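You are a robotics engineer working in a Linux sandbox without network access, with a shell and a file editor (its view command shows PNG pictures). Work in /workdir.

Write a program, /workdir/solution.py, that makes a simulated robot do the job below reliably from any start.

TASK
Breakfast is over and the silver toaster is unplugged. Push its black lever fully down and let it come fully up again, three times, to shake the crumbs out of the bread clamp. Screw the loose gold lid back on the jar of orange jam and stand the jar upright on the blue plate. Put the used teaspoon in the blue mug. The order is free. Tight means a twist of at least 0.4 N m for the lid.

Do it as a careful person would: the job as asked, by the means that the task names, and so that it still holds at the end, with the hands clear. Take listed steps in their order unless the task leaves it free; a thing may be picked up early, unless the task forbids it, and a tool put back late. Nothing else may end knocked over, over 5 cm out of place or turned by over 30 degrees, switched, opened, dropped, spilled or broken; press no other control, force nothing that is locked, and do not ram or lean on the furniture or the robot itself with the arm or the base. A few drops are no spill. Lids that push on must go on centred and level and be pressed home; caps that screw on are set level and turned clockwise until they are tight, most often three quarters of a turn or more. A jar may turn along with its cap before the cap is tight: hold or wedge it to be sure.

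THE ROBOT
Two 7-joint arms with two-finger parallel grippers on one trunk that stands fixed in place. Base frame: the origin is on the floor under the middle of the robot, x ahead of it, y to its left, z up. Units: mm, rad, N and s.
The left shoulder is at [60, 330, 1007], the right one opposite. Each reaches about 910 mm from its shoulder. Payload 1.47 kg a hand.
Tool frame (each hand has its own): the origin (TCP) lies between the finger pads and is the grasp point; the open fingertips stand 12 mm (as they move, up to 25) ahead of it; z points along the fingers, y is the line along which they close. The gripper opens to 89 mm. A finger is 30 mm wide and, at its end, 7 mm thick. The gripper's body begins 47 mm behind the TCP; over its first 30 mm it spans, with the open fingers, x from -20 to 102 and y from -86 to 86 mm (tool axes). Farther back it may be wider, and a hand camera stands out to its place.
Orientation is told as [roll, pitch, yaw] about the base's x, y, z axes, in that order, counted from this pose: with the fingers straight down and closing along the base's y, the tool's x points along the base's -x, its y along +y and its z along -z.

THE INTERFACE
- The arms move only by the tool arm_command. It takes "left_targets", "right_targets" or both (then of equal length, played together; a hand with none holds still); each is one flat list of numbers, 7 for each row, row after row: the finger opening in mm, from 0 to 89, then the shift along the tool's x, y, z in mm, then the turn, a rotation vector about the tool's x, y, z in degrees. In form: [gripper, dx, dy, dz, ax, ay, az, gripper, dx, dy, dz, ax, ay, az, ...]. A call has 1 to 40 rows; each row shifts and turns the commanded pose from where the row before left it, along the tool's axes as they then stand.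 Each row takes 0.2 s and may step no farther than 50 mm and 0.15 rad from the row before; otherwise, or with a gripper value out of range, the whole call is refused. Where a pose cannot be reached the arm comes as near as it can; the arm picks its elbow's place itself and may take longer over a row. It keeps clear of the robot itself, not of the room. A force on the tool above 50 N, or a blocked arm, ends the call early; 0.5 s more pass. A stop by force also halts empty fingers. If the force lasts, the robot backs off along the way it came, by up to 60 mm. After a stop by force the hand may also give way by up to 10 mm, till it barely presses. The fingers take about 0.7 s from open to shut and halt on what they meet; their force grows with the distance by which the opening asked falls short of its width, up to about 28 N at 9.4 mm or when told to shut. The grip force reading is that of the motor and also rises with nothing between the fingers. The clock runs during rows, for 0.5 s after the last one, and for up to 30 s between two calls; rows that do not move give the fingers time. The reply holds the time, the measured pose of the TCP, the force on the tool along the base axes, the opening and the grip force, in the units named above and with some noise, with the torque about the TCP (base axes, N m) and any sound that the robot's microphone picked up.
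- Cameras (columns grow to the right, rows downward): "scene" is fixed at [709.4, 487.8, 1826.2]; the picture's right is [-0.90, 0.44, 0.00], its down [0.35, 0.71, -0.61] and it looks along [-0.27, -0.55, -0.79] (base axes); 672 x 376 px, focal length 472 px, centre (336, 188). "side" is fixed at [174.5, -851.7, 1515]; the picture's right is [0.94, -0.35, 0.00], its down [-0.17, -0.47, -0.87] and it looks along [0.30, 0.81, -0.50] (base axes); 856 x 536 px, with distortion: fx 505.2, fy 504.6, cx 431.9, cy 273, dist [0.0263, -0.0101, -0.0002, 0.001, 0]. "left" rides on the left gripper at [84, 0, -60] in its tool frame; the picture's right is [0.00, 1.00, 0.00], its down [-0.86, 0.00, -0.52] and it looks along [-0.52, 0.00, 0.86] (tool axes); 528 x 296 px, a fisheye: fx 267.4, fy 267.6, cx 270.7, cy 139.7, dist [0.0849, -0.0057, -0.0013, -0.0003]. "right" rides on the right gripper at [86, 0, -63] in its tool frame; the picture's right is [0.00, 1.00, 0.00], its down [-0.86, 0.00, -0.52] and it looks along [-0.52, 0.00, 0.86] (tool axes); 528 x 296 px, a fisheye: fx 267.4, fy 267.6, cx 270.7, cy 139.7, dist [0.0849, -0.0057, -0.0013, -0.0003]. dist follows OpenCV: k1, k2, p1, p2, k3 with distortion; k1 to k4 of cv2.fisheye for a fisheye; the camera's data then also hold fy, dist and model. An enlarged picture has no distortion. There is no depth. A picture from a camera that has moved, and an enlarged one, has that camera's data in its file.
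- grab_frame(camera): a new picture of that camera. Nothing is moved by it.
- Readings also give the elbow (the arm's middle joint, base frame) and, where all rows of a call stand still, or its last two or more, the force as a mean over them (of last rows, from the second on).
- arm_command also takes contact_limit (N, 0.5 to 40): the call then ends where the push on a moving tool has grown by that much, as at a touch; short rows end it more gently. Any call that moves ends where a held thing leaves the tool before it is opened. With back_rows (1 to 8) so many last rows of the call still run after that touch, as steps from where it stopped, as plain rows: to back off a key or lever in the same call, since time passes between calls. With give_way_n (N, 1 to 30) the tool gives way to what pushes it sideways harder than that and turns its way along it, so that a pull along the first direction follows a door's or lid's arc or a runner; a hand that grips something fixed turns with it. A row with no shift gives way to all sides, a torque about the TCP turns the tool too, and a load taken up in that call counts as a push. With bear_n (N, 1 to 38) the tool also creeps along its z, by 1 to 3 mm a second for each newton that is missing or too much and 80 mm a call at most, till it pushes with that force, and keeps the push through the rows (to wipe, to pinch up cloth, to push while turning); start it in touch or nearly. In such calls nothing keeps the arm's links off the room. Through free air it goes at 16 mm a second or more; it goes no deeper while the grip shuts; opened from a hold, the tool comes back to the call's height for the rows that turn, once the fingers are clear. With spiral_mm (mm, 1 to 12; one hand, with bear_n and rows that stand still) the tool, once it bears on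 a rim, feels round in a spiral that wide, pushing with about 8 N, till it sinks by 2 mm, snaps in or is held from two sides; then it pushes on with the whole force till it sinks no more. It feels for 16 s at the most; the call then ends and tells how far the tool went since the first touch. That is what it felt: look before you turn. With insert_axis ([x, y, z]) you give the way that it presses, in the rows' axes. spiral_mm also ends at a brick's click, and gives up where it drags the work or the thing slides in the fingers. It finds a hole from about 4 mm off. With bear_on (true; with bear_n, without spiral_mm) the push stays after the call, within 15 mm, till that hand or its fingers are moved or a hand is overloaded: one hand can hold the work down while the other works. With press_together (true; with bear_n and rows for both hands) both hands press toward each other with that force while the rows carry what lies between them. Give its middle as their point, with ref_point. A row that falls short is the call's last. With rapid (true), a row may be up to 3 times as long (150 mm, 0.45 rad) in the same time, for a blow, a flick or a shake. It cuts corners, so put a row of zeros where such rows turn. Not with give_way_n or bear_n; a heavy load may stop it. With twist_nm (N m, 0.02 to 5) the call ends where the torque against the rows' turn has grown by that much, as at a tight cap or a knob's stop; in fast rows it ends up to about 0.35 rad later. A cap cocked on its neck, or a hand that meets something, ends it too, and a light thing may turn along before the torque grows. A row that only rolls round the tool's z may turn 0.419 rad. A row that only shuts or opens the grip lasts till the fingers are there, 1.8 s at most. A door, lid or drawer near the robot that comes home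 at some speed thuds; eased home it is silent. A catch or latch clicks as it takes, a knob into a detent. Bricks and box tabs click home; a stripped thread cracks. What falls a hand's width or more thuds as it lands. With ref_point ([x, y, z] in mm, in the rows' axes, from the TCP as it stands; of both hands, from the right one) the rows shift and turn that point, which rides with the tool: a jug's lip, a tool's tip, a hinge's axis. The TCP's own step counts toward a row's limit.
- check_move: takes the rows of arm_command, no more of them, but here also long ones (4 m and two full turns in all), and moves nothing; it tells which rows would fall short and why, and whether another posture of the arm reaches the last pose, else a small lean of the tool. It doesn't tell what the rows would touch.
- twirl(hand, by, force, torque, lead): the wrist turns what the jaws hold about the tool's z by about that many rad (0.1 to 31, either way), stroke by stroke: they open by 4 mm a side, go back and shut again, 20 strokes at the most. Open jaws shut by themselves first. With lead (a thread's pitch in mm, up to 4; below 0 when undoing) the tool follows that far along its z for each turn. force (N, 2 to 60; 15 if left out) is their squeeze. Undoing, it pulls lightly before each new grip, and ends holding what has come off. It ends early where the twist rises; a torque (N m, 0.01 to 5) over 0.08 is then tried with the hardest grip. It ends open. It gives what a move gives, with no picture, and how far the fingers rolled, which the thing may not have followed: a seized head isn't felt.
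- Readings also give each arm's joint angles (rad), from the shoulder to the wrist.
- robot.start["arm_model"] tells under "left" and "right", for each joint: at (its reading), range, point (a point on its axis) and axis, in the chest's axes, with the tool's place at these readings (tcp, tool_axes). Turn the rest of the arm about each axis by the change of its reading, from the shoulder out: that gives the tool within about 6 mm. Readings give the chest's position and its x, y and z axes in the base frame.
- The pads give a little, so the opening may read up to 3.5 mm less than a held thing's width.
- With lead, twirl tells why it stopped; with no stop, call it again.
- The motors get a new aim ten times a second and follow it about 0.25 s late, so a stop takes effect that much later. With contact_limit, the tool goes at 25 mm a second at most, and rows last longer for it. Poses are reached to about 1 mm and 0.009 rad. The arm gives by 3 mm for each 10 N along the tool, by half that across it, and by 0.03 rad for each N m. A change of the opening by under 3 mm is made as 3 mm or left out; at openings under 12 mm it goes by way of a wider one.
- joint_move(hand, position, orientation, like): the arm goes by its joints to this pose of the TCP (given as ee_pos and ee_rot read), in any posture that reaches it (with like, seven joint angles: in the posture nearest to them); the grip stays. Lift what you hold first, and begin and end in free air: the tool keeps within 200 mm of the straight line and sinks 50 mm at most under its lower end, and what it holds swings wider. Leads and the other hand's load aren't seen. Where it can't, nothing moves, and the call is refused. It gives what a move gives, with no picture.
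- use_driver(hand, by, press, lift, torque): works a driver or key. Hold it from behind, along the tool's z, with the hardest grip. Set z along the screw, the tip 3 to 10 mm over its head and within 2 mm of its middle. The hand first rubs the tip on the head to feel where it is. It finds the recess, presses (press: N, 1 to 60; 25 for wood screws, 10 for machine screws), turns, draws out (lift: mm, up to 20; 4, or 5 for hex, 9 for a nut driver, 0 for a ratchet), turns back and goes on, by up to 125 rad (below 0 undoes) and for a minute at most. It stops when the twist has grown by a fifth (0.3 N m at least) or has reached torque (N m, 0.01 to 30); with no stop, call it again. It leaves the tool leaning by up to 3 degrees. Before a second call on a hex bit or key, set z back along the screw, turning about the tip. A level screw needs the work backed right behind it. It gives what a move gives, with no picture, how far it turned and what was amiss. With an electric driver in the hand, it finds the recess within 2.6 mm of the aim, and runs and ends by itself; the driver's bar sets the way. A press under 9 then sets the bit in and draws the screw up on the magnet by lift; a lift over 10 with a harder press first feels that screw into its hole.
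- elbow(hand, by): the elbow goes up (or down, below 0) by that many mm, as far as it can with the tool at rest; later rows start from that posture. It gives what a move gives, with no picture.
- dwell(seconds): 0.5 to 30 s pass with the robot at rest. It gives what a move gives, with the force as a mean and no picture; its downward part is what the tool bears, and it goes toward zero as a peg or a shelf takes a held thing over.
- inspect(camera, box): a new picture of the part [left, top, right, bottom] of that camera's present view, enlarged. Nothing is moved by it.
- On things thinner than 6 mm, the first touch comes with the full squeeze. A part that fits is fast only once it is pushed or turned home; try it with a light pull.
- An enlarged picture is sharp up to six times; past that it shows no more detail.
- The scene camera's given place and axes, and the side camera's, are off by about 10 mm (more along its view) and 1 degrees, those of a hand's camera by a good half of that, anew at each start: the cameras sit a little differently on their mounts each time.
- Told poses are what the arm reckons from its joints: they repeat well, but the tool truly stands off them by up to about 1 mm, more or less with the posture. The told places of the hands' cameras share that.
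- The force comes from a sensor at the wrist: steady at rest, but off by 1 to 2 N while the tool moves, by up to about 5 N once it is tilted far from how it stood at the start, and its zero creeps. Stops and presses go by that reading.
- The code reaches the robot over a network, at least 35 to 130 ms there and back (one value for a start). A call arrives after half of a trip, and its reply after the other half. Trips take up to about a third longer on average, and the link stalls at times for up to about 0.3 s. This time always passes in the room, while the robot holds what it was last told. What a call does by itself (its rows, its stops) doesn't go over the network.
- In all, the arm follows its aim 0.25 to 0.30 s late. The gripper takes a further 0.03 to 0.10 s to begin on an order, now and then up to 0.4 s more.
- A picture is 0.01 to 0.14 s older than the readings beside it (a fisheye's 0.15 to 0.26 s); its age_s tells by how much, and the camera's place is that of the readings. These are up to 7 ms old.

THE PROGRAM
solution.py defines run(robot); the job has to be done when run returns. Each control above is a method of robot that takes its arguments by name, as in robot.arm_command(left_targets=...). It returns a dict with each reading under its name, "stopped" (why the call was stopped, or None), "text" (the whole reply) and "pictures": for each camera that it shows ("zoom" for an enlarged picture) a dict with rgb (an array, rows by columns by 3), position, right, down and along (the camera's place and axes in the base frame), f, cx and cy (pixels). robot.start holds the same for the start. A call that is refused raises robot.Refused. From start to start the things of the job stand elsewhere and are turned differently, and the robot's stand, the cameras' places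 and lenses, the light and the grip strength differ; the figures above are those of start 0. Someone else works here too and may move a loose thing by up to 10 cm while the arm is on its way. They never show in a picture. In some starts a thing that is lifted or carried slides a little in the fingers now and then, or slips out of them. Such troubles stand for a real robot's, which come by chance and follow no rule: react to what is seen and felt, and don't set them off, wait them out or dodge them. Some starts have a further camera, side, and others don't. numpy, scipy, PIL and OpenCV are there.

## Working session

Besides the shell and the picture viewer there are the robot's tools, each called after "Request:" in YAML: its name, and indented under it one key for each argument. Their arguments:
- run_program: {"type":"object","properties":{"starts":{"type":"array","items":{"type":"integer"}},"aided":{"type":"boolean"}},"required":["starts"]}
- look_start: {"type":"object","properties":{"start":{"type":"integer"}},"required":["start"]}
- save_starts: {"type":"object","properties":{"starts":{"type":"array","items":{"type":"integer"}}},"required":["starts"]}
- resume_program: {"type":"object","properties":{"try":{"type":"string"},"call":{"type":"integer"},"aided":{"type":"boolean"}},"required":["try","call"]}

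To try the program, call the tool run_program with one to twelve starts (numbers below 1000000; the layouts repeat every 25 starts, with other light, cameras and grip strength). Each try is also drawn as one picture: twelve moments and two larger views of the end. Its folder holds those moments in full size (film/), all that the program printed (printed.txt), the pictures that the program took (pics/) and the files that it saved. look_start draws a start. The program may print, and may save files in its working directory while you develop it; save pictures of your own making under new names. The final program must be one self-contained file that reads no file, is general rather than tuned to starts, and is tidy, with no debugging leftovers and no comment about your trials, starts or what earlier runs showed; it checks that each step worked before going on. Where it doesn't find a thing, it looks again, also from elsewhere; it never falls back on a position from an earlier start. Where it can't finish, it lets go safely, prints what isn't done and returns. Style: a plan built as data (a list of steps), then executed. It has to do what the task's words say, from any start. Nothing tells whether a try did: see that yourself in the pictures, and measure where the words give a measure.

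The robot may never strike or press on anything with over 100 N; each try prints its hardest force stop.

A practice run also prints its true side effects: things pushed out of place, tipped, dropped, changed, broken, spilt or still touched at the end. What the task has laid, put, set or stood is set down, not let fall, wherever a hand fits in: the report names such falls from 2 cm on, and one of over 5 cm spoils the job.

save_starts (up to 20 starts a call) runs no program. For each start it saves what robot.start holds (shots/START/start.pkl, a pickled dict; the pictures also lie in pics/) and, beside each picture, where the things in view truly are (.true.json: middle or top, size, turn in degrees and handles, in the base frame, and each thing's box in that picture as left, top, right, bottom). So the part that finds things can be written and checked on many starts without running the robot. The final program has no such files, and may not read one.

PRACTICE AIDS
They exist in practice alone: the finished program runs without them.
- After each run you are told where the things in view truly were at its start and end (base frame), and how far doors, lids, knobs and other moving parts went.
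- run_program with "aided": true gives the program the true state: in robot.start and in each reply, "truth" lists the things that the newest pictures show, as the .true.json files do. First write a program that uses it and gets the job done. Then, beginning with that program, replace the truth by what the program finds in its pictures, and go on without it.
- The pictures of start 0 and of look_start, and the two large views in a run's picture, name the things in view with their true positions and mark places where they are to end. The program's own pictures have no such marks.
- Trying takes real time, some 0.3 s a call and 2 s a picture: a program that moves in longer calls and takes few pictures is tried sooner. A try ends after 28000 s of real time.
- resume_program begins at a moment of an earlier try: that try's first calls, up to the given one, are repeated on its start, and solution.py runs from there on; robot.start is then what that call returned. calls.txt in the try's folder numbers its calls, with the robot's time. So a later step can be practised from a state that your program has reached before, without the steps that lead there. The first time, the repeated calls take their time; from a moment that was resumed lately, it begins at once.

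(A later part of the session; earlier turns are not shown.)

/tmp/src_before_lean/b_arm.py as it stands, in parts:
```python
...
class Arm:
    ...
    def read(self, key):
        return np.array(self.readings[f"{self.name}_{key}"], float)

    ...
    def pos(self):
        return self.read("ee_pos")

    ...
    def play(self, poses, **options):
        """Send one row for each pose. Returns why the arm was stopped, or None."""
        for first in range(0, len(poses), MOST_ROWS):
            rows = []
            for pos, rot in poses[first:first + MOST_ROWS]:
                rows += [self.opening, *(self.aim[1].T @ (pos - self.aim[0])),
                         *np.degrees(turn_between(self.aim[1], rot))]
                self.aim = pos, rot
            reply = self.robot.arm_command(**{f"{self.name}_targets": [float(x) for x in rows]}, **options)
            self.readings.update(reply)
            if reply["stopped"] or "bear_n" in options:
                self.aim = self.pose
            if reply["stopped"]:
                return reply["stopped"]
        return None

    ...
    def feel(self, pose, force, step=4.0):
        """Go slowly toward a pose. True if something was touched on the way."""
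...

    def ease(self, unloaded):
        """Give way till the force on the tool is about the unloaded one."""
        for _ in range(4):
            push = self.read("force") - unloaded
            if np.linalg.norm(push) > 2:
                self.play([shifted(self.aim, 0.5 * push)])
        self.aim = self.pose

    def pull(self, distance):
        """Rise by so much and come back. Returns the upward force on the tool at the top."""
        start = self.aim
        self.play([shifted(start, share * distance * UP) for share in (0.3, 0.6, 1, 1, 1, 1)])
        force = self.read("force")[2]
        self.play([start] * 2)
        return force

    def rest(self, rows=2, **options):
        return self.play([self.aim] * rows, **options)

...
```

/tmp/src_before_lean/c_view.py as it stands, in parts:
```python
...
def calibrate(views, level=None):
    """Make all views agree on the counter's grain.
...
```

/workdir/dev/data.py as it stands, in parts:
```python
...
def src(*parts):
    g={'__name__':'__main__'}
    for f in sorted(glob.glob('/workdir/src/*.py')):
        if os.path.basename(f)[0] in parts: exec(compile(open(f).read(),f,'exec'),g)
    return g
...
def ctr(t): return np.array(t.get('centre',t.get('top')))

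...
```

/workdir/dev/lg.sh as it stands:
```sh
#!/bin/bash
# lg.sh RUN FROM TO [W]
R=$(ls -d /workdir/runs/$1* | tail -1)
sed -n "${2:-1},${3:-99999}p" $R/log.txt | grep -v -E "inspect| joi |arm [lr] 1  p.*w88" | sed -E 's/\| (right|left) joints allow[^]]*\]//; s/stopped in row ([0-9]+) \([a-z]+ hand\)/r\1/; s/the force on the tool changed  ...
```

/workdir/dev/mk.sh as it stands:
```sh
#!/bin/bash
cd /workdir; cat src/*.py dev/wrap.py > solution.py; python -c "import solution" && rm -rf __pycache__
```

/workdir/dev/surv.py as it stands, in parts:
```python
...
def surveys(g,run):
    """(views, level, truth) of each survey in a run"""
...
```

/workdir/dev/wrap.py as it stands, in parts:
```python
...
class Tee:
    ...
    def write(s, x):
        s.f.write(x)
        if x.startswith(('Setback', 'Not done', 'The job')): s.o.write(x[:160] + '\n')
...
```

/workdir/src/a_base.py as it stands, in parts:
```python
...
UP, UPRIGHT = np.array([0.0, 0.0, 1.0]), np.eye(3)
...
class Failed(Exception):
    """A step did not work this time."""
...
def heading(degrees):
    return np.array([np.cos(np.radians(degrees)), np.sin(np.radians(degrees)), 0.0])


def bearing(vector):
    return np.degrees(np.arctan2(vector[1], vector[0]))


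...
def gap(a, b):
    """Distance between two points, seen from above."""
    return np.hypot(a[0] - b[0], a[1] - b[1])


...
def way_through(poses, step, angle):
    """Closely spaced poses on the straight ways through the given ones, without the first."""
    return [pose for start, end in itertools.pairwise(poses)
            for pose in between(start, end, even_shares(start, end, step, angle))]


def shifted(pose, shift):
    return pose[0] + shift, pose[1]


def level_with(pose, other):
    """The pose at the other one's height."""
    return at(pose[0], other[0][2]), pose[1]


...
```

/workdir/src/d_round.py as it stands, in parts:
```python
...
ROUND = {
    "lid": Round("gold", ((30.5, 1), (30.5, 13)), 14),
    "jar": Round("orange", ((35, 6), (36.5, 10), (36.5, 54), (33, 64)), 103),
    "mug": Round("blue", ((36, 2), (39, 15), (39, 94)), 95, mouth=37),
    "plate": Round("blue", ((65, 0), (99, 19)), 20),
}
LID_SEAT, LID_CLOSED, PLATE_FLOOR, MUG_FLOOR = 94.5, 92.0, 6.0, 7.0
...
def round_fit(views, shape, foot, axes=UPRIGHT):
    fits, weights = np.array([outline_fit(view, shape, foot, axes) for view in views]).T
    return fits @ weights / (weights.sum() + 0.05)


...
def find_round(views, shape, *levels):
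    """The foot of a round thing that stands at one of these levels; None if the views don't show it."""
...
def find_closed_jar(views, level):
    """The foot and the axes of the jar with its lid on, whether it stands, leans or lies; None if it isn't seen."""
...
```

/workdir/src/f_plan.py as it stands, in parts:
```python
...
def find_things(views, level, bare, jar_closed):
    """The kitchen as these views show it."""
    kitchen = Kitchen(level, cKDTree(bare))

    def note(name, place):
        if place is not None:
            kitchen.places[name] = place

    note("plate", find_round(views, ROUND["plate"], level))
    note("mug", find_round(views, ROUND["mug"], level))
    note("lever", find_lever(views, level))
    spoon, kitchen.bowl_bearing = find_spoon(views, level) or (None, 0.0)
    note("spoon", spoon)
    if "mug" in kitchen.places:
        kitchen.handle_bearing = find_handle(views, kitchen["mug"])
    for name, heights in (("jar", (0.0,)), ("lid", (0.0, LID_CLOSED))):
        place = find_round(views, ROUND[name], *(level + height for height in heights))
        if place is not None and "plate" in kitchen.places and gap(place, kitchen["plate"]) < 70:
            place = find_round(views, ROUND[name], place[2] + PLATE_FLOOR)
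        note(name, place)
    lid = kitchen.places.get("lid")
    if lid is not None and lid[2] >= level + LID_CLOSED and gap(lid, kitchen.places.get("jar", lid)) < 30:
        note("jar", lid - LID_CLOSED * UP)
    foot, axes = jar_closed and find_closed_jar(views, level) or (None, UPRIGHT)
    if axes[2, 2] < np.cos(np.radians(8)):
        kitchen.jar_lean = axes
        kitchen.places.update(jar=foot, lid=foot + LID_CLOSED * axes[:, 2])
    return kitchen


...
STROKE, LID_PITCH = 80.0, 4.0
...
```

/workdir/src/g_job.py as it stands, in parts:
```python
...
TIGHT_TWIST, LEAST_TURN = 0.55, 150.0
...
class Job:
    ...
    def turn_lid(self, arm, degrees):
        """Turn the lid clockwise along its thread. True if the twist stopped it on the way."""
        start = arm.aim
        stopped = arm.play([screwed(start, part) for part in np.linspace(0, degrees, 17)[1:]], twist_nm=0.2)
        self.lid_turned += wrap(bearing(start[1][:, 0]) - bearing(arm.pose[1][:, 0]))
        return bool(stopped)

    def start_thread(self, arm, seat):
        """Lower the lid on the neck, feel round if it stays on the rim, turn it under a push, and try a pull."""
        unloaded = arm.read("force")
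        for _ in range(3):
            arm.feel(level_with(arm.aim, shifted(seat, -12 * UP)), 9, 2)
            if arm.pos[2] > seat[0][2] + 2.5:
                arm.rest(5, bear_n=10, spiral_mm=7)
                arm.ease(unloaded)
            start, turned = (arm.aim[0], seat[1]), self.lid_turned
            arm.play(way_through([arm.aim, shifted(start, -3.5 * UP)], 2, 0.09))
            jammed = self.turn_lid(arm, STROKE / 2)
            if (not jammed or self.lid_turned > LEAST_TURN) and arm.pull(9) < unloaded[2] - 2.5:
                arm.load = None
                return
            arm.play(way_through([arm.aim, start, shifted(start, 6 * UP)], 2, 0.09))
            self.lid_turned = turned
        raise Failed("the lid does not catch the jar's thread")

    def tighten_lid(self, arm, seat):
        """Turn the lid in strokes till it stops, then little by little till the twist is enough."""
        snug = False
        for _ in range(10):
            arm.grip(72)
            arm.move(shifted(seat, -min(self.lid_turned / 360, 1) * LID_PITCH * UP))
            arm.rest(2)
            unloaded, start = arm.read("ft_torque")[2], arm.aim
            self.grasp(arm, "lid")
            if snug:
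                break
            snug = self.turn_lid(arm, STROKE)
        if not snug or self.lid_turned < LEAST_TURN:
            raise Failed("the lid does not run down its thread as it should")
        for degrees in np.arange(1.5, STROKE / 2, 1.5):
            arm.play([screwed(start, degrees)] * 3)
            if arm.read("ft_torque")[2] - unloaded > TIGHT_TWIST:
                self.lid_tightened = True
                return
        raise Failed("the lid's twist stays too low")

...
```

```bash
cd /workdir; python - <<'EOF'
import re
p='src/g_job.py'; s=open(p).read()
a=s.index('    def start_thread'); b=s.index('    def tighten_lid')
s=s[:a]+'''    def centre_lid(self, arm, seat):
        """Lower the lid lightly. While it stays on the rim, shift it toward the side that the torque shows to bear."""
        sunk = seat[0][2] + 3.5
        for _ in range(10):
            arm.feel(level_with(arm.aim, shifted(seat, -12 * UP)), 2.5, 1.2)
            if arm.pos[2] < sunk:
                return
            sunk, clear = max(sunk, arm.pos[2] - 4.5), shifted(arm.aim, 1.5 * UP)
            arm.play([shifted(clear, -3.5 * UP)] * 4)
            loaded = arm.read("ft_torque")
            arm.play([clear] * 4)
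            arm.play([shifted(clear, 1.3 * heading(bearing(np.cross(UP, loaded - arm.read("ft_torque")))))] * 2)

    def start_thread(self, arm, seat):
        """Set the lid over the neck, turn it under a push, and try with a pull whether the thread has taken it."""
        unloaded = arm.read("force")[2]
        for _ in range(3):
            self.centre_lid(arm, seat)
            start, turned = (arm.aim[0], seat[1]), self.lid_turned
            arm.play(way_through([arm.aim, shifted(start, -3.5 * UP)], 2, 0.09))
            jammed = self.turn_lid(arm, STROKE / 2)
            if (not jammed or self.lid_turned > LEAST_TURN) and arm.pull(9) < unloaded - 2.5:
                arm.load = None
                return
            arm.play(way_through([arm.aim, start, shifted(start, 6 * UP)], 2, 0.09))
            self.lid_turned = turned
        raise Failed("the lid does not catch the jar's thread")

'''+s[b:]
open(p,'w').write(s)
p='src/b_arm.py'; s=open(p).read()
a=s.index('    def ease'); b=s.index('    def pull')
s=s[:a]+s[b:]
s=s.replace('''if reply["stopped"] or "bear_n" in options:
                self.aim = self.pose
            if reply["stopped"]:
                return''','''if reply["stopped"]:
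                self.aim = self.pose
                return''')
s=s.replace('''    def rest(self, rows=2, **options):
        return self.play([self.aim] * rows, **options)''','''    def rest(self, rows):
        self.play([self.aim] * rows)''')
open(p,'w').write(s)
EOF
grep -n "ease\|bear_n\|\.rest(" src/*.py; cat dev/t_cj4.py | head -40; cat dev/surv.py | head -40
```

```text
src/b_arm.py:183:        self.rest(1)
src/f_plan.py:243:            release = target + grip * UP, pointing(outward(arm, target) + swing, down, roll)
src/f_plan.py:245:                yield max(slant(grasp), slant(release)) / 3 + abs(swing) / 10, grasp, release
src/f_plan.py:254:        for cost, grasp, release in jar_holds(kitchen, arm, target):
src/f_plan.py:255:            across = [(at(pos, kitchen.level + JAR_GRIP + lift), rot) for pos, rot in (grasp, release)]
src/f_plan.py:258:                Leg([*across, release], laden(72, grasp, body), meets),
src/f_plan.py:259:                Leg([backed(release, 55)], hand_balls(OPEN), meets)])
src/g_job.py:40:        arm.rest(1)
src/g_job.py:147:    def release(self, arm, opening=OPEN):
src/g_job.py:168:                self.release(arm, opening)
src/g_job.py:202:        self.release(arm, min(OPEN, arm.width + 20))
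src/g_job.py:242:            self.release(arm, 72)
src/g_job.py:285:            arm.rest(2)
src/g_job.py:343:        self.release(arm, 22)
from surv import *
g=src(*'abcdef'); globals().update({k:v for k,v in g.items() if k!='__name__'})
def fcj(views,level,pivot,pen,multi,nm=False):
    body = replace(ROUND["jar"], mouth=ROUND["lid"].radius)
    def placed(guess):
        axes = turn(np.radians([*guess[3:], 0]))
        return guess[:3] - pivot * axes[:, 2], axes
    def score(guess):
        foot, axes = placed(guess); low=foot[2]-34*np.linalg.norm(axes[:2,2])-level
        return round_fit(views, body, foot, axes) + round_fit(views, ROUND["lid"], foot + LID_CLOSED * axes[:, 2], axes)-pen*(max(0,-low-2)+max(0,low-14))
    leans = [tilt * heading(angle)[:2] for tilt in (10, 35, 90) for angle in range(0, 360, 20)]
    starts=[np.r_[at(xy,level+42)+(pivot-35)*turn(np.radians([*lean,0]))[:,2],lean] for xy in round_guesses(views, ROUND["jar"], level) for lean in leans]
    peaks = [climb(score, s, (12, 5)) for s in sorted(starts,key=score)[-multi:]]
    guess, fit = climb(score, max(peaks, key=lambda peak: peak[1])[0], (3, 1.5, 0.7))
    if nm:
        r=optimize.minimize(lambda g:-score(g),guess,method='Nelder-Mead',options=dict(initial_simplex=guess+np.r_[np.zeros((1,5)),6*np.eye(5)],xatol=.3,fatol=1e-3)); guess,fit=r.x,-r.fun
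    return (*placed(guess),fit)
for run in sys.argv[1:]:
    L,SV=surveys(g,run)
    for sv in SV:
        V=[L[n]() for n in sv]; T=V[-1].shot['truth']
        if 'lid' not in T or np.linalg.norm(ctr(T['lid'])-ctr(T['apricot jam jar']))>60: continue
        m,lev,bare=calibrate(V,914.8); ax=ctr(T['lid'])-ctr(T['apricot jam jar']); ax=ax/np.linalg.norm(ax); o=f'{run} {sv[0]:3d} tilt {np.degrees(np.arccos(ax[2])):3.0f} '
        for c in ((35,.01,4),(100,.01,4),(100,.01,4,True),(70,.01,4)):
            f,A,fit=fcj(V,lev,*c); e=f+70*A[:,2]-(ctr(T['apricot jam jar'])+18.5*ax)
            o+='| %4.1f° %4.1fmm %.2f '%(np.degrees(np.arccos(min(1,A[:,2]@ax))),np.linalg.norm(e),fit)
        print(o,flush=True)
from data import *
import re
def surveys(g,run):
    """(views, level, truth) of each survey in a run"""
    r=sorted(glob.glob(f'/workdir/runs/{run}*'))[-1]; L=looks(g,run); out=[]; cur=[]; 
    lines=open(r+'/log.txt').read().split('\n')
    for i,l in enumerate(lines):
        m=re.match(r'#(\d+) inspect',l)
        if m and not lines[i+1].startswith('== near') and not lines[i+1].startswith('== inplace'): cur.append(int(m[1]))
        if l.startswith('== SURVEY') and cur: out.append(cur); cur=[]
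    return L,out
```

```bash
cd /workdir/dev; cat > t_cj5.py <<'EOF'
from surv import *
g=src(*'abcdef'); globals().update({k:v for k,v in g.items() if k!='__name__'})
body = replace(ROUND["jar"], mouth=ROUND["lid"].radius)
def sc(V,f,A): return round_fit(V, body, f, A) + round_fit(V, ROUND["lid"], f + LID_CLOSED * A[:, 2], A)
for run in sys.argv[1:]:
    L,SV=surveys(g,run)
    for sv in SV:
        V=[L[n]() for n in sv]; T=V[-1].shot['truth']
        if 'lid' not in T or np.linalg.norm(ctr(T['lid'])-ctr(T['apricot jam jar']))>60: continue
        m,lev,bare=calibrate(V,914.6); ax=ctr(T['lid'])-ctr(T['apricot jam jar']); ax=ax/np.linalg.norm(ax); o=f'{run} {sv[0]:3d} tilt {np.degrees(np.arccos(ax[2])):3.0f} '
        r=find_closed_jar(V,lev)
        plate=find_round(V,ROUND['plate'],lev)
        place=find_round(V,ROUND['lid'],lev,lev+LID_CLOSED)
        if place is not None and gap(place,plate)<70: place=find_round(V,ROUND['lid'],place[2]+PLATE_FLOOR)
        up=None if place is None else round(sc(V,place-LID_CLOSED*UP,UPRIGHT),2)
        print(o,'found',None if r is None else (round(np.degrees(np.arccos(r[1][2,2]))),round(sc(V,*r),2)),'upright',up,flush=True)
EOF
(python t_cj5.py 043_start157 043_start153 043_start168 043_start170 032_start103 033 034 035 > /tmp/a.txt 2>&1 &) ; python t_cj5.py 043_start155 043_start156 043_start163 043_start167 036 037 038 039 040 041 > /tmp/b.txt 2>&1; sleep 20; cat /tmp/a.txt /tmp/b.txt
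```

```text
043_start157 219 tilt   0  found (1, np.float64(1.45)) upright 1.43
043_start157 275 tilt   0  found (1, np.float64(1.25)) upright 1.24
043_start157 349 tilt   0  found (2, np.float64(1.25)) upright 1.24
043_start157 396 tilt   0  found (10, np.float64(1.29)) upright 1.31
043_start157 451 tilt   0  found (5, np.float64(1.3)) upright 1.31
043_start157 517 tilt   0  found (3, np.float64(1.31)) upright 1.3
043_start153 119 tilt   0  found (1, np.float64(1.4)) upright 1.38
043_start153 174 tilt   0  found (6, np.float64(1.18)) upright 1.18
043_start153 248 tilt   0  found (4, np.float64(1.19)) upright 1.19
043_start153 303 tilt   0  found (8, np.float64(1.19)) upright 1.15
043_start153 369 tilt   0  found (5, np.float64(1.18)) upright 1.15
043_start168 363 tilt   0  found (1, np.float64(1.33)) upright 1.33
043_start168 419 tilt   0  found (4, np.float64(1.17)) upright 1.16
043_start168 496 tilt   0  found (4, np.float64(1.16)) upright 1.15
043_start168 562 tilt   0  found (3, np.float64(1.17)) upright 1.16
043_start170 180 tilt   0  found (0, np.float64(1.31)) upright 1.3
043_start170 236 tilt   0  found (4, np.float64(1.16)) upright 1.14
043_start170 308 tilt   0  found (4, np.float64(1.16)) upright 1.15
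043_start170 374 tilt   0  found (4, np.float64(1.16)) upright 1.15
032_start103 116 tilt   0  found (8, np.float64(1.34)) upright 1.45
032_start103 168 tilt  21  found (22, np.float64(1.3)) upright 1.04
032_start103 215 tilt  21  found (22, np.float64(1.45)) upright 1.05
032_start103 262 tilt  21  found (26, np.float64(1.39)) upright 1.06
032_start103 309 tilt  21  found (21, np.float64(1.35)) upright 1.01
032_start103 381 tilt  21  found (21, np.float64(1.35)) upright 1.0
032_start103 446 tilt  21  found (23, np.float64(1.34)) upright 1.0
033   3 tilt   0  found (1, np.float64(1.42)) upright 1.4
033  72 tilt  90  found (87, np.float64(0.88)) upright None
034   3 tilt   0  found (5, np.float64(1.36)) upright 1.39
034  72 tilt  90  found (90, np.float64(0.92)) upright None
034 113 tilt  90  found (90, np.float64(0.93)) upright None
034 171 tilt  85  found (85, np.float64(1.03)) upright None
035   3 tilt   0  found (1, np.float64(1.46)) upright 1.45
035  68 tilt  90  found (89, np.float64(1.03)) upright None
035 123 tilt  23  found (25, np.float64(1.33)) upright 1.05
035 178 tilt  21  found (20, np.float64(1.33)) upright 1.22
035 233 tilt   0  found (6, np.float64(1.19)) upright 1.13
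043_start155 173 tilt   0  found (1, np.float64(1.37)) upright 1.35
043_start155 229 tilt   0  found (4, np.float64(1.33)) upright 1.32
043_start155 303 tilt   0  found (4, np.float64(1.33)) upright 1.33
043_start155 358 tilt   0  found (4, np.float64(1.34)) upright 1.32
043_start155 424 tilt   0  found (4, np.float64(1.34)) upright 1.32
043_start156 169 tilt   0  found (2, np.float64(1.39)) upright 1.35
043_start156 225 tilt   0  found (4, np.float64(1.3)) upright 1.27
043_start156 297 tilt   0  found (4, np.float64(1.29)) upright 1.26
043_start156 363 tilt   0  found (4, np.float64(1.3)) upright 1.26
043_start163 170 tilt   0  found (2, np.float64(1.29)) upright 1.29
043_start163 225 tilt   0  found (5, np.float64(1.06)) upright 1.01
043_start163 298 tilt   0  found (7, np.float64(1.04)) upright 1.01
043_start163 364 tilt   0  found (4, np.float64(1.05)) upright 1.01
043_start167 171 tilt   0  found (1, np.float64(1.32)) upright 1.31
043_start167 227 tilt   0  found (2, np.float64(1.2)) upright 1.21
043_start167 300 tilt   0  found (0, np.float64(1.2)) upright 1.2
043_start167 366 tilt   0  found (1, np.float64(1.2)) upright 1.2
036   3 tilt   0  found (2, np.float64(1.36)) upright 1.31
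036  68 tilt  29  found (27, np.float64(1.42)) upright 0.94
036 123 tilt  16  found (18, np.float64(1.34)) upright 1.11
036 178 tilt   0  found (0, np.float64(1.36)) upright 1.34
036 233 tilt   0  found (2, np.float64(1.21)) upright 1.2
037   3 tilt  21  found (23, np.float64(1.35)) upright 1.0
037  67 tilt   0  found (2, np.float64(1.29)) upright 1.27
038   3 tilt   0  found (1, np.float64(1.39)) upright 1.38
038  68 tilt   4  found (9, np.float64(1.26)) upright 1.26
038 123 tilt   0  found (3, np.float64(1.22)) upright 1.22
039   3 tilt   0  found (2, np.float64(1.42)) upright 1.37
039  68 tilt  18  found (19, np.float64(1.4)) upright 1.14
039 123 tilt   0  found (5, np.float64(1.39)) upright 1.37
040   3 tilt  90  found (88, np.float64(0.9)) upright None
040  53 tilt  90  found (91, np.float64(0.92)) upright None
040 109 tilt  90  found (88, np.float64(0.9)) upright None
040 164 tilt   0  found (1, np.float64(1.25)) upright 1.25
041   3 tilt  90  found (88, np.float64(0.93)) upright None
041  61 tilt  90  found (86, np.float64(0.89)) upright None
041 117 tilt  90  found (88, np.float64(0.94)) upright None
041 162 tilt  90  found (88, np.float64(0.97)) upright None
041 217 tilt   0  found (2, np.float64(1.24)) upright 1.23
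```

```bash
cd /workdir; sed -i 's/np.cos(np.radians(8)):/np.cos(np.radians(13)):/' src/f_plan.py; grep -n "radians(13)" src/f_plan.py; dev/mk.sh
```

```text
114:    if axes[2, 2] < np.cos(np.radians(13)):
```

Request:
run_program:
  starts: [168,157,170,82,68,57,54,103]
  aided: true

```text
start 168: the program ran to its end; ended at 764 s after 409 calls; force stops 0; side effects: none; picture: runs/046_start168/film.png
truly, at the start (base frame, mm): toaster lever middle [881.0, 120.0, 1041.0], slid to -0.0 (shut 0.0, open 76.0); apricot jam jar middle [802.0, -115.0, 966.0], turned -13.0 degrees; side plate top [516.0, 269.0, 921.0], turned -92.0 degrees; teaspoon middle [435.0, -170.0, 922.0], turned -172.0 degrees; mug blue top [711.0, 7.0, 922.0], turned 119.0 degrees; lid middle [500.0, 70.0, 922.0], turned -90.0 degrees; side plate middle [516.0, 269.0, 925.0], turned -92.0 degrees
truly, at the end (base frame, mm): toaster lever middle [881.0, 120.0, 1041.0], slid to -0.0 (shut 0.0, open 76.0); apricot jam jar middle [516.0, 270.0, 973.0], turned 31.0 degrees; side plate top [516.0, 269.0, 921.0], turned -93.0 degrees; teaspoon middle [727.0, 3.0, 983.0], turned 163.0 degrees; mug blue top [711.0, 7.0, 922.0], turned 120.0 degrees; lid middle [516.0, 270.0, 1021.0], turned 43.0 degrees; third tripod leg middle [405.0, 635.0, 958.0], turned to 2.7 degrees (shut 0.0, open 52.0); second tripod leg middle [408.0, 622.0, 928.0], turned to 2.2 degrees (shut 0.0, open 52.0); first tripod leg middle [404.0, 665.0, 930.0], turned to 7.7 degrees (shut 0.0, open 52.0); side plate middle [516.0, 269.0, 925.0], turned -93.0 degrees
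truly, parts that move: toaster lever slides from 0 (shut) to 76 (open) mm: -0 at the start, -0 to 76 on the way, -0 at the end; third tripod leg turns from 0 (shut) to 52 (open) degrees: 2.7 at the start, 2.7 to 2.7 on the way, 2.7 at the end; second tripod leg turns from 0 (shut) to 52 (open) degrees: 2.2 at the start, 2.2 to 2.2 on the way, 2.2 at the end; first tripod leg turns from 0 (shut) to 52 (open) degrees: 7.7 at the start, 7.7 to 7.7 on the way, 7.7 at the end; kettle switch turns from 0 (shut) to 14 (open) degrees: 0 at the start, 0 to 0 on the way, 0 at the end; toaster browning dial turns from 0 (shut) to 250 (open) degrees: 100 at the start, 100 to 100 on the way, 100 at the end; toaster cancel button slides from 0 (shut) to 2 (open) mm: -0 at the start, -0 to -0 on the way, -0 at the end; kitchen scale tare button slides from 0 (shut) to 2 (open) mm: -0 at the start, -0 to -0 on the way, -0 at the end
The job is done.

start 157: the program ran to its end; ended at 621 s after 349 calls; force stops 0; side effects: none; picture: runs/046_start157/film.png
truly, at the start (base frame, mm): toaster lever middle [881.0, 70.0, 1041.0], slid to -0.0 (shut 0.0, open 76.0); apricot jam jar middle [631.0, -138.0, 966.0], turned 99.0 degrees; side plate top [466.0, 256.0, 921.0], turned 18.0 degrees; teaspoon middle [446.0, -305.0, 922.0], turned 123.0 degrees; mug blue top [579.0, -367.0, 922.0], turned 13.0 degrees; third tripod leg middle [405.0, 585.0, 958.0], turned to 2.7 degrees (shut 0.0, open 52.0); second tripod leg middle [408.0, 572.0, 928.0], turned to 2.2 degrees (shut 0.0, open 52.0); first tripod leg middle [404.0, 615.0, 930.0], turned to 7.7 degrees (shut 0.0, open 52.0); phone tripod middle [591.0, 610.0, 948.0], turned 97.0 degrees; mug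 middle [596.0, -363.0, 962.0], turned 13.0 degrees; side plate middle [466.0, 256.0, 925.0], turned 18.0 degrees; lid middle [500.0, 20.0, 922.0], turned -90.0 degrees
truly, at the end (base frame, mm): toaster lever middle [881.0, 70.0, 1041.0], slid to -0.0 (shut 0.0, open 76.0); apricot jam jar middle [467.0, 257.0, 973.0], turned 136.0 degrees; side plate top [466.0, 256.0, 921.0], turned 18.0 degrees; teaspoon middle [587.0, -375.0, 981.0], turned 128.0 degrees; mug blue top [579.0, -367.0, 922.0], turned 13.0 degrees; lid middle [467.0, 257.0, 1021.0], turned 48.0 degrees; third tripod leg middle [405.0, 585.0, 958.0], turned to 2.7 degrees (shut 0.0, open 52.0); second tripod leg middle [408.0, 572.0, 928.0], turned to 2.2 degrees (shut 0.0, open 52.0); first tripod leg middle [404.0, 615.0, 930.0], turned to 7.7 degrees (shut 0.0, open 52.0); side plate middle [466.0, 256.0, 925.0], turned 18.0 degrees; mug middle [596.0, -363.0, 962.0], turned 13.0 degrees
truly, parts that move: toaster lever slides from 0 (shut) to 76 (open) mm: -0 at the start, -0 to 76 on the way, -0 at the end; third tripod leg turns from 0 (shut) to 52 (open) degrees: 2.7 at the start, 2.7 to 2.7 on the way, 2.7 at the end; second tripod leg turns from 0 (shut) to 52 (open) degrees: 2.2 at the start, 2.2 to 2.2 on the way, 2.2 at the end; first tripod leg turns from 0 (shut) to 52 (open) degrees: 7.7 at the start, 7.7 to 7.7 on the way, 7.7 at the end; kettle lid turns from 0 (shut) to 82 (open) degrees: -0 at the start, -0 to -0 on the way, -0 at the end; kettle switch turns from 0 (shut) to 14 (open) degrees: 0 at the start, 0 to 0 on the way, 0 at the end; toaster browning dial turns from 0 (shut) to 250 (open) degrees: 100 at the start, 100 to 100 on the way, 100 at the end; toaster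 cancel button slides from 0 (shut) to 2 (open) mm: -0 at the start, -0 to -0 on the way, -0 at the end
The job is done.

start 170: the program ran to its end; ended at 853 s after 476 calls; force stops 0; side effects: none; picture: runs/046_start170/film.png
truly, at the start (base frame, mm): toaster lever middle [881.0, 70.0, 1041.0], slid to -0.0 (shut 0.0, open 76.0); apricot jam jar middle [671.0, -54.0, 966.0], turned -109.0 degrees; side plate top [473.0, 271.0, 921.0], turned -119.0 degrees; teaspoon middle [409.0, -20.0, 922.0], turned -99.0 degrees; mug blue top [437.0, -393.0, 922.0], turned 126.0 degrees; mug middle [426.0, -379.0, 962.0], turned 126.0 degrees; side plate middle [473.0, 271.0, 925.0], turned -119.0 degrees; lid middle [500.0, 20.0, 922.0], turned -90.0 degrees
truly, at the end (base frame, mm): toaster lever middle [881.0, 70.0, 1041.0], slid to -0.0 (shut 0.0, open 76.0); apricot jam jar middle [472.0, 270.0, 973.0], turned -85.0 degrees; side plate top [473.0, 271.0, 921.0], turned -119.0 degrees; teaspoon middle [434.0, -404.0, 982.0], turned 104.0 degrees; mug blue top [437.0, -393.0, 922.0], turned 126.0 degrees; lid middle [472.0, 270.0, 1021.0], turned 44.0 degrees; mug middle [426.0, -379.0, 962.0], turned 126.0 degrees; third tripod leg middle [405.0, 585.0, 958.0], turned to 2.7 degrees (shut 0.0, open 52.0); second tripod leg middle [408.0, 572.0, 928.0], turned to 2.2 degrees (shut 0.0, open 52.0); first tripod leg middle [404.0, 615.0, 930.0], turned to 7.7 degrees (shut 0.0, open 52.0); side plate middle [473.0, 271.0, 925.0], turned -119.0 degrees
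truly, parts that move: toaster lever slides from 0 (shut) to 76 (open) mm: -0 at the start, -0 to 76 on the way, -0 at the end; third tripod leg turns from 0 (shut) to 52 (open) degrees: 2.7 at the start, 2.7 to 2.7 on the way, 2.7 at the end; second tripod leg turns from 0 (shut) to 52 (open) degrees: 2.2 at the start, 2.2 to 2.2 on the way, 2.2 at the end; first tripod leg turns from 0 (shut) to 52 (open) degrees: 7.7 at the start, 7.7 to 7.7 on the way, 7.7 at the end; kettle lid turns from 0 (shut) to 82 (open) degrees: -0 at the start, -0 to -0 on the way, -0 at the end; kettle switch turns from 0 (shut) to 14 (open) degrees: 0 at the start, 0 to 0 on the way, 0 at the end; toaster browning dial turns from 0 (shut) to 250 (open) degrees: 100 at the start, 100 to 100 on the way, 100 at the end; toaster cancel button slides from 0 (shut) to 2 (open) mm: -0 at the start, -0 to -0 on the way, -0 at the end
Setback: the right arm was stopped: stopped in row 11 (right hand): the held thing left the tool; the commanded pose is now the measured one
The job is done.

start 82: the program ran to its end; ended at 624 s after 351 calls; force stops 0; side effects: none; picture: runs/046_start82/film.png
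truly, at the start (base frame, mm): toaster lever middle [881.0, 70.0, 1041.0], slid to -0.0 (shut 0.0, open 76.0); apricot jam jar middle [631.0, -138.0, 966.0], turned 99.0 degrees; side plate top [466.0, 256.0, 921.0], turned 18.0 degrees; teaspoon middle [446.0, -305.0, 922.0], turned 123.0 degrees; mug blue top [579.0, -367.0, 922.0], turned 13.0 degrees; third tripod leg middle [405.0, 585.0, 958.0], turned to 2.7 degrees (shut 0.0, open 52.0); second tripod leg middle [408.0, 572.0, 928.0], turned to 2.2 degrees (shut 0.0, open 52.0); first tripod leg middle [404.0, 615.0, 930.0], turned to 7.7 degrees (shut 0.0, open 52.0); phone tripod middle [591.0, 610.0, 948.0], turned 97.0 degrees; side plate middle [466.0, 256.0, 925.0], turned 18.0 degrees; mug middle [596.0, -363.0, 962.0], turned 13.0 degrees
truly, at the end (base frame, mm): toaster lever middle [881.0, 70.0, 1041.0], slid to -0.0 (shut 0.0, open 76.0); apricot jam jar middle [467.0, 257.0, 973.0], turned 136.0 degrees; side plate top [466.0, 256.0, 921.0], turned 18.0 degrees; teaspoon middle [588.0, -379.0, 982.0], turned 128.0 degrees; mug blue top [579.0, -367.0, 922.0], turned 13.0 degrees; lid middle [468.0, 257.0, 1021.0], turned 47.0 degrees; third tripod leg middle [405.0, 585.0, 958.0], turned to 2.7 degrees (shut 0.0, open 52.0); second tripod leg middle [408.0, 572.0, 928.0], turned to 2.2 degrees (shut 0.0, open 52.0); first tripod leg middle [404.0, 615.0, 930.0], turned to 7.7 degrees (shut 0.0, open 52.0); side plate middle [466.0, 256.0, 925.0], turned 18.0 degrees; mug middle [596.0, -363.0, 962.0], turned 13.0 degrees
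truly, parts that move: toaster lever slides from 0 (shut) to 76 (open) mm: -0 at the start, -0 to 76 on the way, -0 at the end; third tripod leg turns from 0 (shut) to 52 (open) degrees: 2.7 at the start, 2.7 to 2.7 on the way, 2.7 at the end; second tripod leg turns from 0 (shut) to 52 (open) degrees: 2.2 at the start, 2.2 to 2.2 on the way, 2.2 at the end; first tripod leg turns from 0 (shut) to 52 (open) degrees: 7.7 at the start, 7.7 to 7.7 on the way, 7.7 at the end; kettle lid turns from 0 (shut) to 82 (open) degrees: -0 at the start, -0 to -0 on the way, -0 at the end; kettle switch turns from 0 (shut) to 14 (open) degrees: 0 at the start, 0 to 0 on the way, 0 at the end; toaster browning dial turns from 0 (shut) to 250 (open) degrees: 100 at the start, 100 to 100 on the way, 100 at the end; toaster cancel button slides from 0 (shut) to 2 (open) mm: -0 at the start, -0 to -0 on the way, -0 at the end
The job is done.

start 68: the program ran to its end; ended at 763 s after 429 calls; force stops 0; side effects: none; picture: runs/046_start68/film.png
truly, at the start (base frame, mm): toaster lever middle [881.0, 120.0, 1041.0], slid to -0.0 (shut 0.0, open 76.0); apricot jam jar middle [802.0, -115.0, 966.0], turned -13.0 degrees; side plate top [516.0, 269.0, 921.0], turned -92.0 degrees; teaspoon middle [435.0, -170.0, 922.0], turned -172.0 degrees; mug blue top [711.0, 7.0, 922.0], turned 119.0 degrees; third tripod leg middle [405.0, 635.0, 958.0], turned to 2.7 degrees (shut 0.0, open 52.0); second tripod leg middle [408.0, 622.0, 928.0], turned to 2.2 degrees (shut 0.0, open 52.0); first tripod leg middle [404.0, 665.0, 930.0], turned to 7.7 degrees (shut 0.0, open 52.0); lid middle [500.0, 70.0, 922.0], turned -90.0 degrees
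truly, at the end (base frame, mm): toaster lever middle [881.0, 120.0, 1041.0], slid to -0.0 (shut 0.0, open 76.0); apricot jam jar middle [516.0, 269.0, 973.0], turned 30.0 degrees; side plate top [516.0, 269.0, 921.0], turned -93.0 degrees; teaspoon middle [726.0, 3.0, 983.0], turned 163.0 degrees; mug blue top [711.0, 7.0, 922.0], turned 120.0 degrees; lid middle [516.0, 269.0, 1021.0], turned 40.0 degrees; third tripod leg middle [405.0, 635.0, 958.0], turned to 2.7 degrees (shut 0.0, open 52.0); second tripod leg middle [408.0, 622.0, 928.0], turned to 2.2 degrees (shut 0.0, open 52.0); first tripod leg middle [404.0, 665.0, 930.0], turned to 7.7 degrees (shut 0.0, open 52.0); side plate middle [516.0, 269.0, 925.0], turned -93.0 degrees
truly, parts that move: toaster lever slides from 0 (shut) to 76 (open) mm: -0 at the start, -0 to 76 on the way, -0 at the end; third tripod leg turns from 0 (shut) to 52 (open) degrees: 2.7 at the start, 2.7 to 2.7 on the way, 2.7 at the end; second tripod leg turns from 0 (shut) to 52 (open) degrees: 2.2 at the start, 2.2 to 2.2 on the way, 2.2 at the end; first tripod leg turns from 0 (shut) to 52 (open) degrees: 7.7 at the start, 7.7 to 7.7 on the way, 7.7 at the end; kettle switch turns from 0 (shut) to 14 (open) degrees: 0 at the start, 0 to 0 on the way, 0 at the end; kettle lid turns from 0 (shut) to 82 (open) degrees: -0 at the start, -0 to -0 on the way, -0 at the end; toaster browning dial turns from 0 (shut) to 250 (open) degrees: 100 at the start, 100 to 100 on the way, 100 at the end; toaster cancel button slides from 0 (shut) to 2 (open) mm: -0 at the start, -0 to -0 on the way, -0 at the end
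The job is done.

start 57: the program ran to its end; ended at 935 s after 522 calls; force stops 0; side effects: none; picture: runs/046_start57/film.png
truly, at the start (base frame, mm): toaster lever middle [881.0, 70.0, 1041.0], slid to -0.0 (shut 0.0, open 76.0); apricot jam jar middle [631.0, -138.0, 966.0], turned 99.0 degrees; side plate top [466.0, 256.0, 921.0], turned 18.0 degrees; teaspoon middle [446.0, -305.0, 922.0], turned 123.0 degrees; mug blue top [579.0, -367.0, 922.0], turned 13.0 degrees; side plate middle [466.0, 256.0, 925.0], turned 18.0 degrees; lid middle [500.0, 20.0, 922.0], turned -90.0 degrees; mug middle [596.0, -363.0, 962.0], turned 13.0 degrees
truly, at the end (base frame, mm): toaster lever middle [881.0, 70.0, 1041.0], slid to -0.0 (shut 0.0, open 76.0); apricot jam jar middle [466.0, 255.0, 973.0], turned 135.0 degrees; side plate top [466.0, 256.0, 921.0], turned 18.0 degrees; teaspoon middle [594.0, -380.0, 986.0], turned 107.0 degrees; mug blue top [579.0, -367.0, 922.0], turned 13.0 degrees; lid middle [466.0, 255.0, 1021.0], turned 46.0 degrees; third tripod leg middle [405.0, 585.0, 958.0], turned to 2.7 degrees (shut 0.0, open 52.0); second tripod leg middle [408.0, 572.0, 928.0], turned to 2.2 degrees (shut 0.0, open 52.0); first tripod leg middle [404.0, 615.0, 930.0], turned to 7.7 degrees (shut 0.0, open 52.0); side plate middle [466.0, 256.0, 925.0], turned 18.0 degrees; mug middle [596.0, -363.0, 962.0], turned 13.0 degrees
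truly, parts that move: toaster lever slides from 0 (shut) to 76 (open) mm: -0 at the start, -0 to 76 on the way, -0 at the end; third tripod leg turns from 0 (shut) to 52 (open) degrees: 2.7 at the start, 2.7 to 2.7 on the way, 2.7 at the end; second tripod leg turns from 0 (shut) to 52 (open) degrees: 2.2 at the start, 2.2 to 2.2 on the way, 2.2 at the end; first tripod leg turns from 0 (shut) to 52 (open) degrees: 7.7 at the start, 7.7 to 7.7 on the way, 7.7 at the end; kettle lid turns from 0 (shut) to 82 (open) degrees: -0 at the start, -0 to -0 on the way, -0 at the end; kettle switch turns from 0 (shut) to 14 (open) degrees: 0 at the start, 0 to 0 on the way, 0 at the end; toaster browning dial turns from 0 (shut) to 250 (open) degrees: 100 at the start, 100 to 100 on the way, 100 at the end; toaster cancel button slides from 0 (shut) to 2 (open) mm: -0 at the start, -0 to -0 on the way, -0 at the end
Setback: the spoon is not seen where it was
Setback: the spoon slipped out of the fingers
Setback: the spoon was not found
Setback: the spoon was not found
Setback: the spoon was not found
Setback: the spoon was not found
Not done: lay the teaspoon where a hand can take it; put the teaspoon in the blue mug

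start 54: the program ran to its end; ended at 715 s after 407 calls; force stops 0; side effects: none; picture: runs/046_start54/film.png
truly, at the start (base frame, mm): toaster lever middle [831.0, 120.0, 1041.0], slid to -0.0 (shut 0.0, open 76.0); apricot jam jar middle [556.0, -75.0, 966.0], turned -38.0 degrees; side plate top [421.0, 359.0, 921.0], turned -83.0 degrees; teaspoon middle [468.0, -240.0, 922.0], turned 147.0 degrees; mug blue top [738.0, -223.0, 922.0], turned -89.0 degrees; lid middle [450.0, 70.0, 922.0], turned -90.0 degrees; side plate middle [421.0, 359.0, 925.0], turned -83.0 degrees
truly, at the end (base frame, mm): toaster lever middle [831.0, 120.0, 1041.0], slid to -0.0 (shut 0.0, open 76.0); apricot jam jar middle [421.0, 357.0, 973.0], turned 9.0 degrees; side plate top [421.0, 359.0, 921.0], turned -83.0 degrees; teaspoon middle [751.0, -233.0, 983.0], turned 144.0 degrees; mug blue top [738.0, -223.0, 922.0], turned -89.0 degrees; lid middle [421.0, 357.0, 1021.0], turned 56.0 degrees; side plate middle [421.0, 359.0, 925.0], turned -83.0 degrees; third tripod leg middle [355.0, 635.0, 958.0], turned to 2.7 degrees (shut 0.0, open 52.0); second tripod leg middle [358.0, 622.0, 928.0], turned to 2.2 degrees (shut 0.0, open 52.0); first tripod leg middle [354.0, 665.0, 930.0], turned to 7.7 degrees (shut 0.0, open 52.0)
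truly, parts that move: toaster lever slides from 0 (shut) to 76 (open) mm: -0 at the start, -0 to 76 on the way, -0 at the end; third tripod leg turns from 0 (shut) to 52 (open) degrees: 2.7 at the start, 2.7 to 2.7 on the way, 2.7 at the end; second tripod leg turns from 0 (shut) to 52 (open) degrees: 2.2 at the start, 2.2 to 2.2 on the way, 2.2 at the end; first tripod leg turns from 0 (shut) to 52 (open) degrees: 7.7 at the start, 7.7 to 7.7 on the way, 7.7 at the end; kettle switch turns from 0 (shut) to 14 (open) degrees: 0 at the start, 0 to 0 on the way, 0 at the end; kettle lid turns from 0 (shut) to 82 (open) degrees: -0 at the start, -0 to -0 on the way, -0 at the end; toaster browning dial turns from 0 (shut) to 250 (open) degrees: 100 at the start, 100 to 100 on the way, 100 at the end; toaster cancel button slides from 0 (shut) to 2 (open) mm: -0 at the start, -0 to -0 on the way, -0 at the end
Setback: the right arm was stopped: stopped in row 4 (right hand): the held thing left the tool; the commanded pose is now the measured one
The job is done.

start 103: the program ran to its end; ended at 893 s after 485 calls; force stops 0; side effects: none; picture: runs/046_start103/film.png
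truly, at the start (base frame, mm): toaster lever middle [881.0, 70.0, 1041.0], slid to -0.0 (shut 0.0, open 76.0); apricot jam jar middle [464.0, 134.0, 966.0], turned -179.0 degrees; side plate top [491.0, 312.0, 921.0], turned 88.0 degrees; teaspoon middle [682.0, -100.0, 922.0], turned 79.0 degrees; mug blue top [472.0, -186.0, 922.0], turned -176.0 degrees; mug middle [454.0, -187.0, 962.0], turned -176.0 degrees; side plate middle [491.0, 312.0, 925.0], turned 88.0 degrees; lid middle [500.0, 20.0, 922.0], turned -90.0 degrees
truly, at the end (base frame, mm): toaster lever middle [881.0, 70.0, 1041.0], slid to -0.0 (shut 0.0, open 76.0); apricot jam jar middle [491.0, 311.0, 973.0], turned -155.0 degrees; side plate top [491.0, 312.0, 921.0], turned 88.0 degrees; teaspoon middle [466.0, -174.0, 982.0], turned -95.0 degrees; mug blue top [472.0, -186.0, 922.0], turned -176.0 degrees; lid middle [491.0, 311.0, 1021.0], turned -152.0 degrees; third tripod leg middle [405.0, 585.0, 958.0], turned to 2.7 degrees (shut 0.0, open 52.0); second tripod leg middle [408.0, 572.0, 928.0], turned to 2.2 degrees (shut 0.0, open 52.0); first tripod leg middle [404.0, 615.0, 930.0], turned to 7.7 degrees (shut 0.0, open 52.0); side plate middle [491.0, 312.0, 925.0], turned 88.0 degrees; mug middle [454.0, -187.0, 962.0], turned -176.0 degrees
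truly, parts that move: toaster lever slides from 0 (shut) to 76 (open) mm: -0 at the start, -0 to 76 on the way, -0 at the end; third tripod leg turns from 0 (shut) to 52 (open) degrees: 2.7 at the start, 2.7 to 2.7 on the way, 2.7 at the end; second tripod leg turns from 0 (shut) to 52 (open) degrees: 2.2 at the start, 2.2 to 2.2 on the way, 2.2 at the end; first tripod leg turns from 0 (shut) to 52 (open) degrees: 7.7 at the start, 7.7 to 7.7 on the way, 7.7 at the end; kettle lid turns from 0 (shut) to 82 (open) degrees: -0 at the start, -0 to -0 on the way, -0 at the end; kettle switch turns from 0 (shut) to 14 (open) degrees: 0 at the start, 0 to 0 on the way, 0 at the end; toaster browning dial turns from 0 (shut) to 250 (open) degrees: 100 at the start, 100 to 100 on the way, 100 at the end; toaster cancel button slides from 0 (shut) to 2 (open) mm: -0 at the start, -0 to -0 on the way, -0 at the end
Setback: the spoon slipped out of the fingers
Setback: the spoon was not found
Setback: the spoon was not found
Setback: the spoon was not found
Setback: the spoon was not found
Not done: lay the teaspoon where a hand can take it; put the teaspoon in the blue mug
```

```bash
cd /workdir; for r in 046_start57 046_start103; do dev/lg.sh $r 1 99999 190 | grep -B14 -A3 "spoon slipped"; echo; done; for r in 046_start170 046_start54; do dev/lg.sh $r 1 99999 190 | grep -B8 -A3 "^Setback"; echo; done; for r in runs/046*; do echo $r $(grep -c "contact_limit': 2.5" $r/log.txt) $(grep -c "twist_nm" $r/log.txt); done
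```

```text
#335 598s arm r 1  p[476.7,-238.7,942.6] F[0.3,-0.4,0.2] T[0.06,0.0,-0.02] w21.6  
#336 599s arm r 1  p[476.7,-238.7,942.7] F[0.2,-0.5,0.2] T[0.07,0.0,-0.01] w7.9  
#337 600s arm r 2  p[476.2,-238.9,962.4] F[0.3,-0.6,-0.3] T[0.08,0.0,-0.01] w7.9  
#338 601s arm r 1  p[476.8,-238.0,961.9] F[0.0,-0.4,-0.1] T[0.06,-0.04,-0.02] w7.9  
#339 603s arm r 7  p[476.7,-238.8,1084.0] F[0.4,-0.4,-0.2] T[0.06,0.01,-0.01] w2.4  
#340 604s arm r 4  p[523.2,-292.4,1083.8] F[0.2,-0.5,-0.2] T[0.07,-0.02,-0.02] w2.4  
#341 605s arm r 1  p[522.9,-292.1,1083.7] F[0.1,-0.4,-0.1] T[0.06,-0.03,-0.02] w2.4  
#342 606s arm r 1  p[523.2,-292.0,1083.7] F[0.3,-0.4,0.0] T[0.05,0.0,-0.02] w2.4  
#343 606s arm r 1  p[523.3,-292.0,1083.6] F[0.2,-0.5,0.0] T[0.07,-0.01,-0.01] w2.4  
#344 610s arm r 13  p[511.3,-288.6,1124.8] F[0.4,-0.4,-0.1] T[0.07,-0.01,-0.01] w2.4  
#345 610s arm r 1  p[511.4,-288.7,1125.0] F[0.3,-0.4,-0.1] T[0.06,-0.03,0.0] w2.4  
== inplace mug 0.65
#347 613s arm r 8  p[593.7,-383.3,1125.4] F[0.5,-0.5,-0.1] T[0.07,-0.01,0.0] w2.4  
#348 621s arm r 39 {'contact_limit': 2.5} p[579.6,-366.9,1020.3] F[0.1,-0.4,0.7] T[0.12,0.01,0.01] w2.4 STOP r38: touch
Setback: the spoon slipped out of the fingers
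#350 623s arm r 1  p[579.6,-367.1,1020.3] F[0.4,-0.5,0.6] T[0.11,0.02,-0.01] w32.8  
#351 624s arm r 2  p[548.1,-331.4,1048.4] F[0.4,-0.8,0.2] T[0.1,-0.01,0.01] w32.8  
#352 625s arm r 5  p[547.9,-332.3,1189.7] F[0.3,-0.5,0.2] T[0.08,-0.02,0.02] w32.8  

#298 548s arm r 1  p[677.9,-125.8,944.1] F[1.0,-0.3,0.0] T[0.07,0.13,0.06] w21.6  
#299 549s arm r 1  p[678.0,-125.9,944.4] F[0.8,-0.2,0.6] T[0.03,0.11,0.04] w7.9  
#300 550s arm r 2  p[677.5,-125.8,965.1] F[0.6,0.2,-0.4] T[-0.01,0.09,0.04] w7.9  
#301 551s arm r 1  p[676.8,-125.0,965.1] F[0.9,-0.4,-0.3] T[0.07,0.14,0.05] w7.9  
#302 553s arm r 7  p[648.2,-134.4,1085.6] F[0.9,-0.3,-0.2] T[0.05,0.14,0.04] w7.9  
#303 555s arm r 5  p[566.9,-145.4,1084.8] F[0.8,-0.1,-0.2] T[0.02,0.12,0.04] w7.9  
#304 558s arm r 14  p[567.5,-145.9,1084.5] F[0.1,-1.0,-0.3] T[0.16,0.01,-0.03] w7.9  
#305 562s arm r 14  p[567.1,-145.2,1085.0] F[0.7,-0.6,0.0] T[0.11,0.09,-0.03] w7.9  
#306 565s arm r 14  p[567.2,-145.5,1085.5] F[0.7,0.3,0.3] T[0.0,0.13,-0.03] w7.9  
#307 568s arm r 13  p[497.2,-285.7,1129.5] F[0.7,-1.7,-1.0] T[0.26,0.09,0.05] w7.9  
#308 569s arm r 1  p[497.3,-285.7,1129.4] F[0.8,-1.3,-1.0] T[0.23,0.1,0.08] w7.9  
== inplace mug 0.59
#310 571s arm r 8  p[466.4,-164.6,1129.6] F[1.0,-1.6,-0.9] T[0.24,0.1,0.09] w7.9  
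#311 580s arm r 39 {'contact_limit': 2.5} p[471.7,-186.0,1015.8] F[0.5,-1.2,0.4] T[0.21,0.1,0.06] w2.9 STOP r39: touch
Setback: the spoon slipped out of the fingers
#313 582s arm r 1  p[471.7,-186.0,1015.7] F[0.8,-1.2,-0.6] T[0.2,0.09,0.09] w32.9  
#314 583s arm r 2  p[482.3,-227.3,1048.9] F[0.9,-1.5,-0.9] T[0.25,0.1,0.08] w32.9  
#315 584s arm r 5  p[482.3,-227.5,1189.7] F[0.7,-1.6,-0.8] T[0.25,0.08,0.06] w32.9  

#365 664s arm r 2  p[413.1,6.0,965.0] F[0.2,-0.2,-0.6] T[-0.01,0.03,0.0] w8.0  
#366 666s arm r 4  p[482.0,5.1,964.5] F[-0.1,0.0,-0.4] T[-0.04,-0.01,0.01] w8.0  
#367 668s arm r 7  p[473.6,-0.6,1084.5] F[0.2,-0.1,-0.5] T[-0.02,0.03,0.01] w2.8  
#368 670s arm r 11  p[477.8,-206.8,1084.0] F[0.2,0.1,-0.4] T[-0.04,0.02,0.0] w2.8  
#369 674s arm r 12  p[477.5,-206.9,1084.6] F[-0.1,-0.2,-0.5] T[-0.01,-0.04,0.0] w2.8  
#370 676s arm r 12  p[478.1,-207.0,1083.9] F[-0.1,-0.1,-0.3] T[0.01,-0.03,-0.01] w2.8  
#371 680s arm r 12  p[477.5,-206.8,1084.2] F[0.0,-0.1,-0.4] T[0.01,0.01,0.0] w2.8  
#372 682s arm r 13  p[449.4,-279.1,1123.0] F[0.1,0.2,-0.4] T[-0.12,0.01,0.01] w0.0 STOP r11: the held thing left the tool
Setback: the right arm was stopped: r11: the held thing left the tool
#374 684s arm r 1  p[449.2,-279.1,1122.9] F[-0.1,0.0,-0.5] T[-0.13,-0.01,0.02] w32.9  
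#375 685s arm r 2  p[451.8,-241.1,1162.8] F[0.1,-0.1,-0.6] T[-0.12,0.01,0.01] w32.9  
#376 686s arm r 1  p[452.4,-241.4,1189.8] F[0.1,-0.2,-0.3] T[-0.1,0.0,0.01] w32.9  

#296 535s arm r 1  p[493.1,-254.8,948.1] F[0.3,0.3,0.0] T[-0.02,0.06,0.02] w21.6  
#297 537s arm r 7 {'contact_limit': 3} p[493.5,-254.6,944.1] F[0.0,0.1,0.5] T[0.01,0.04,0.02] w21.6 STOP r5: touch
#298 538s arm r 1  p[493.5,-254.6,944.1] F[0.1,0.2,0.3] T[0.0,0.05,0.02] w21.6  
#299 539s arm r 1  p[493.1,-254.9,945.1] F[0.4,-0.1,0.0] T[0.04,0.07,0.0] w7.9  
#300 540s arm r 2  p[493.0,-255.8,964.5] F[0.3,0.0,-0.4] T[0.02,0.04,0.01] w7.9  
#301 540s arm r 1  p[491.9,-255.5,964.1] F[0.3,0.1,-0.3] T[0.01,0.05,0.02] w7.9  
#302 542s arm r 7  p[492.5,-254.8,1083.6] F[0.5,0.5,-0.2] T[-0.05,0.05,0.02] w7.9  
#303 544s arm r 6  p[551.1,-242.9,1083.8] F[0.6,0.7,-0.1] T[-0.08,0.1,0.03] w0.0 STOP r4: the held thing left the tool
Setback: the right arm was stopped: r4: the held thing left the tool
#305 546s arm r 1  p[551.0,-242.8,1083.7] F[0.5,0.6,0.3] T[-0.06,0.08,0.02] w32.9  
#306 547s arm r 2  p[562.4,-251.1,1136.8] F[0.3,0.4,0.2] T[-0.03,0.06,0.02] w32.9  
#307 548s arm r 3  p[513.3,-258.4,1189.5] F[0.6,0.2,-0.3] T[0.02,0.12,0.02] w32.9  

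runs/046_start103 5 4
runs/046_start157 4 4
runs/046_start168 5 4
runs/046_start170 7 4
runs/046_start54 5 4
runs/046_start57 2 4
runs/046_start68 10 4
runs/046_start82 5 4
```

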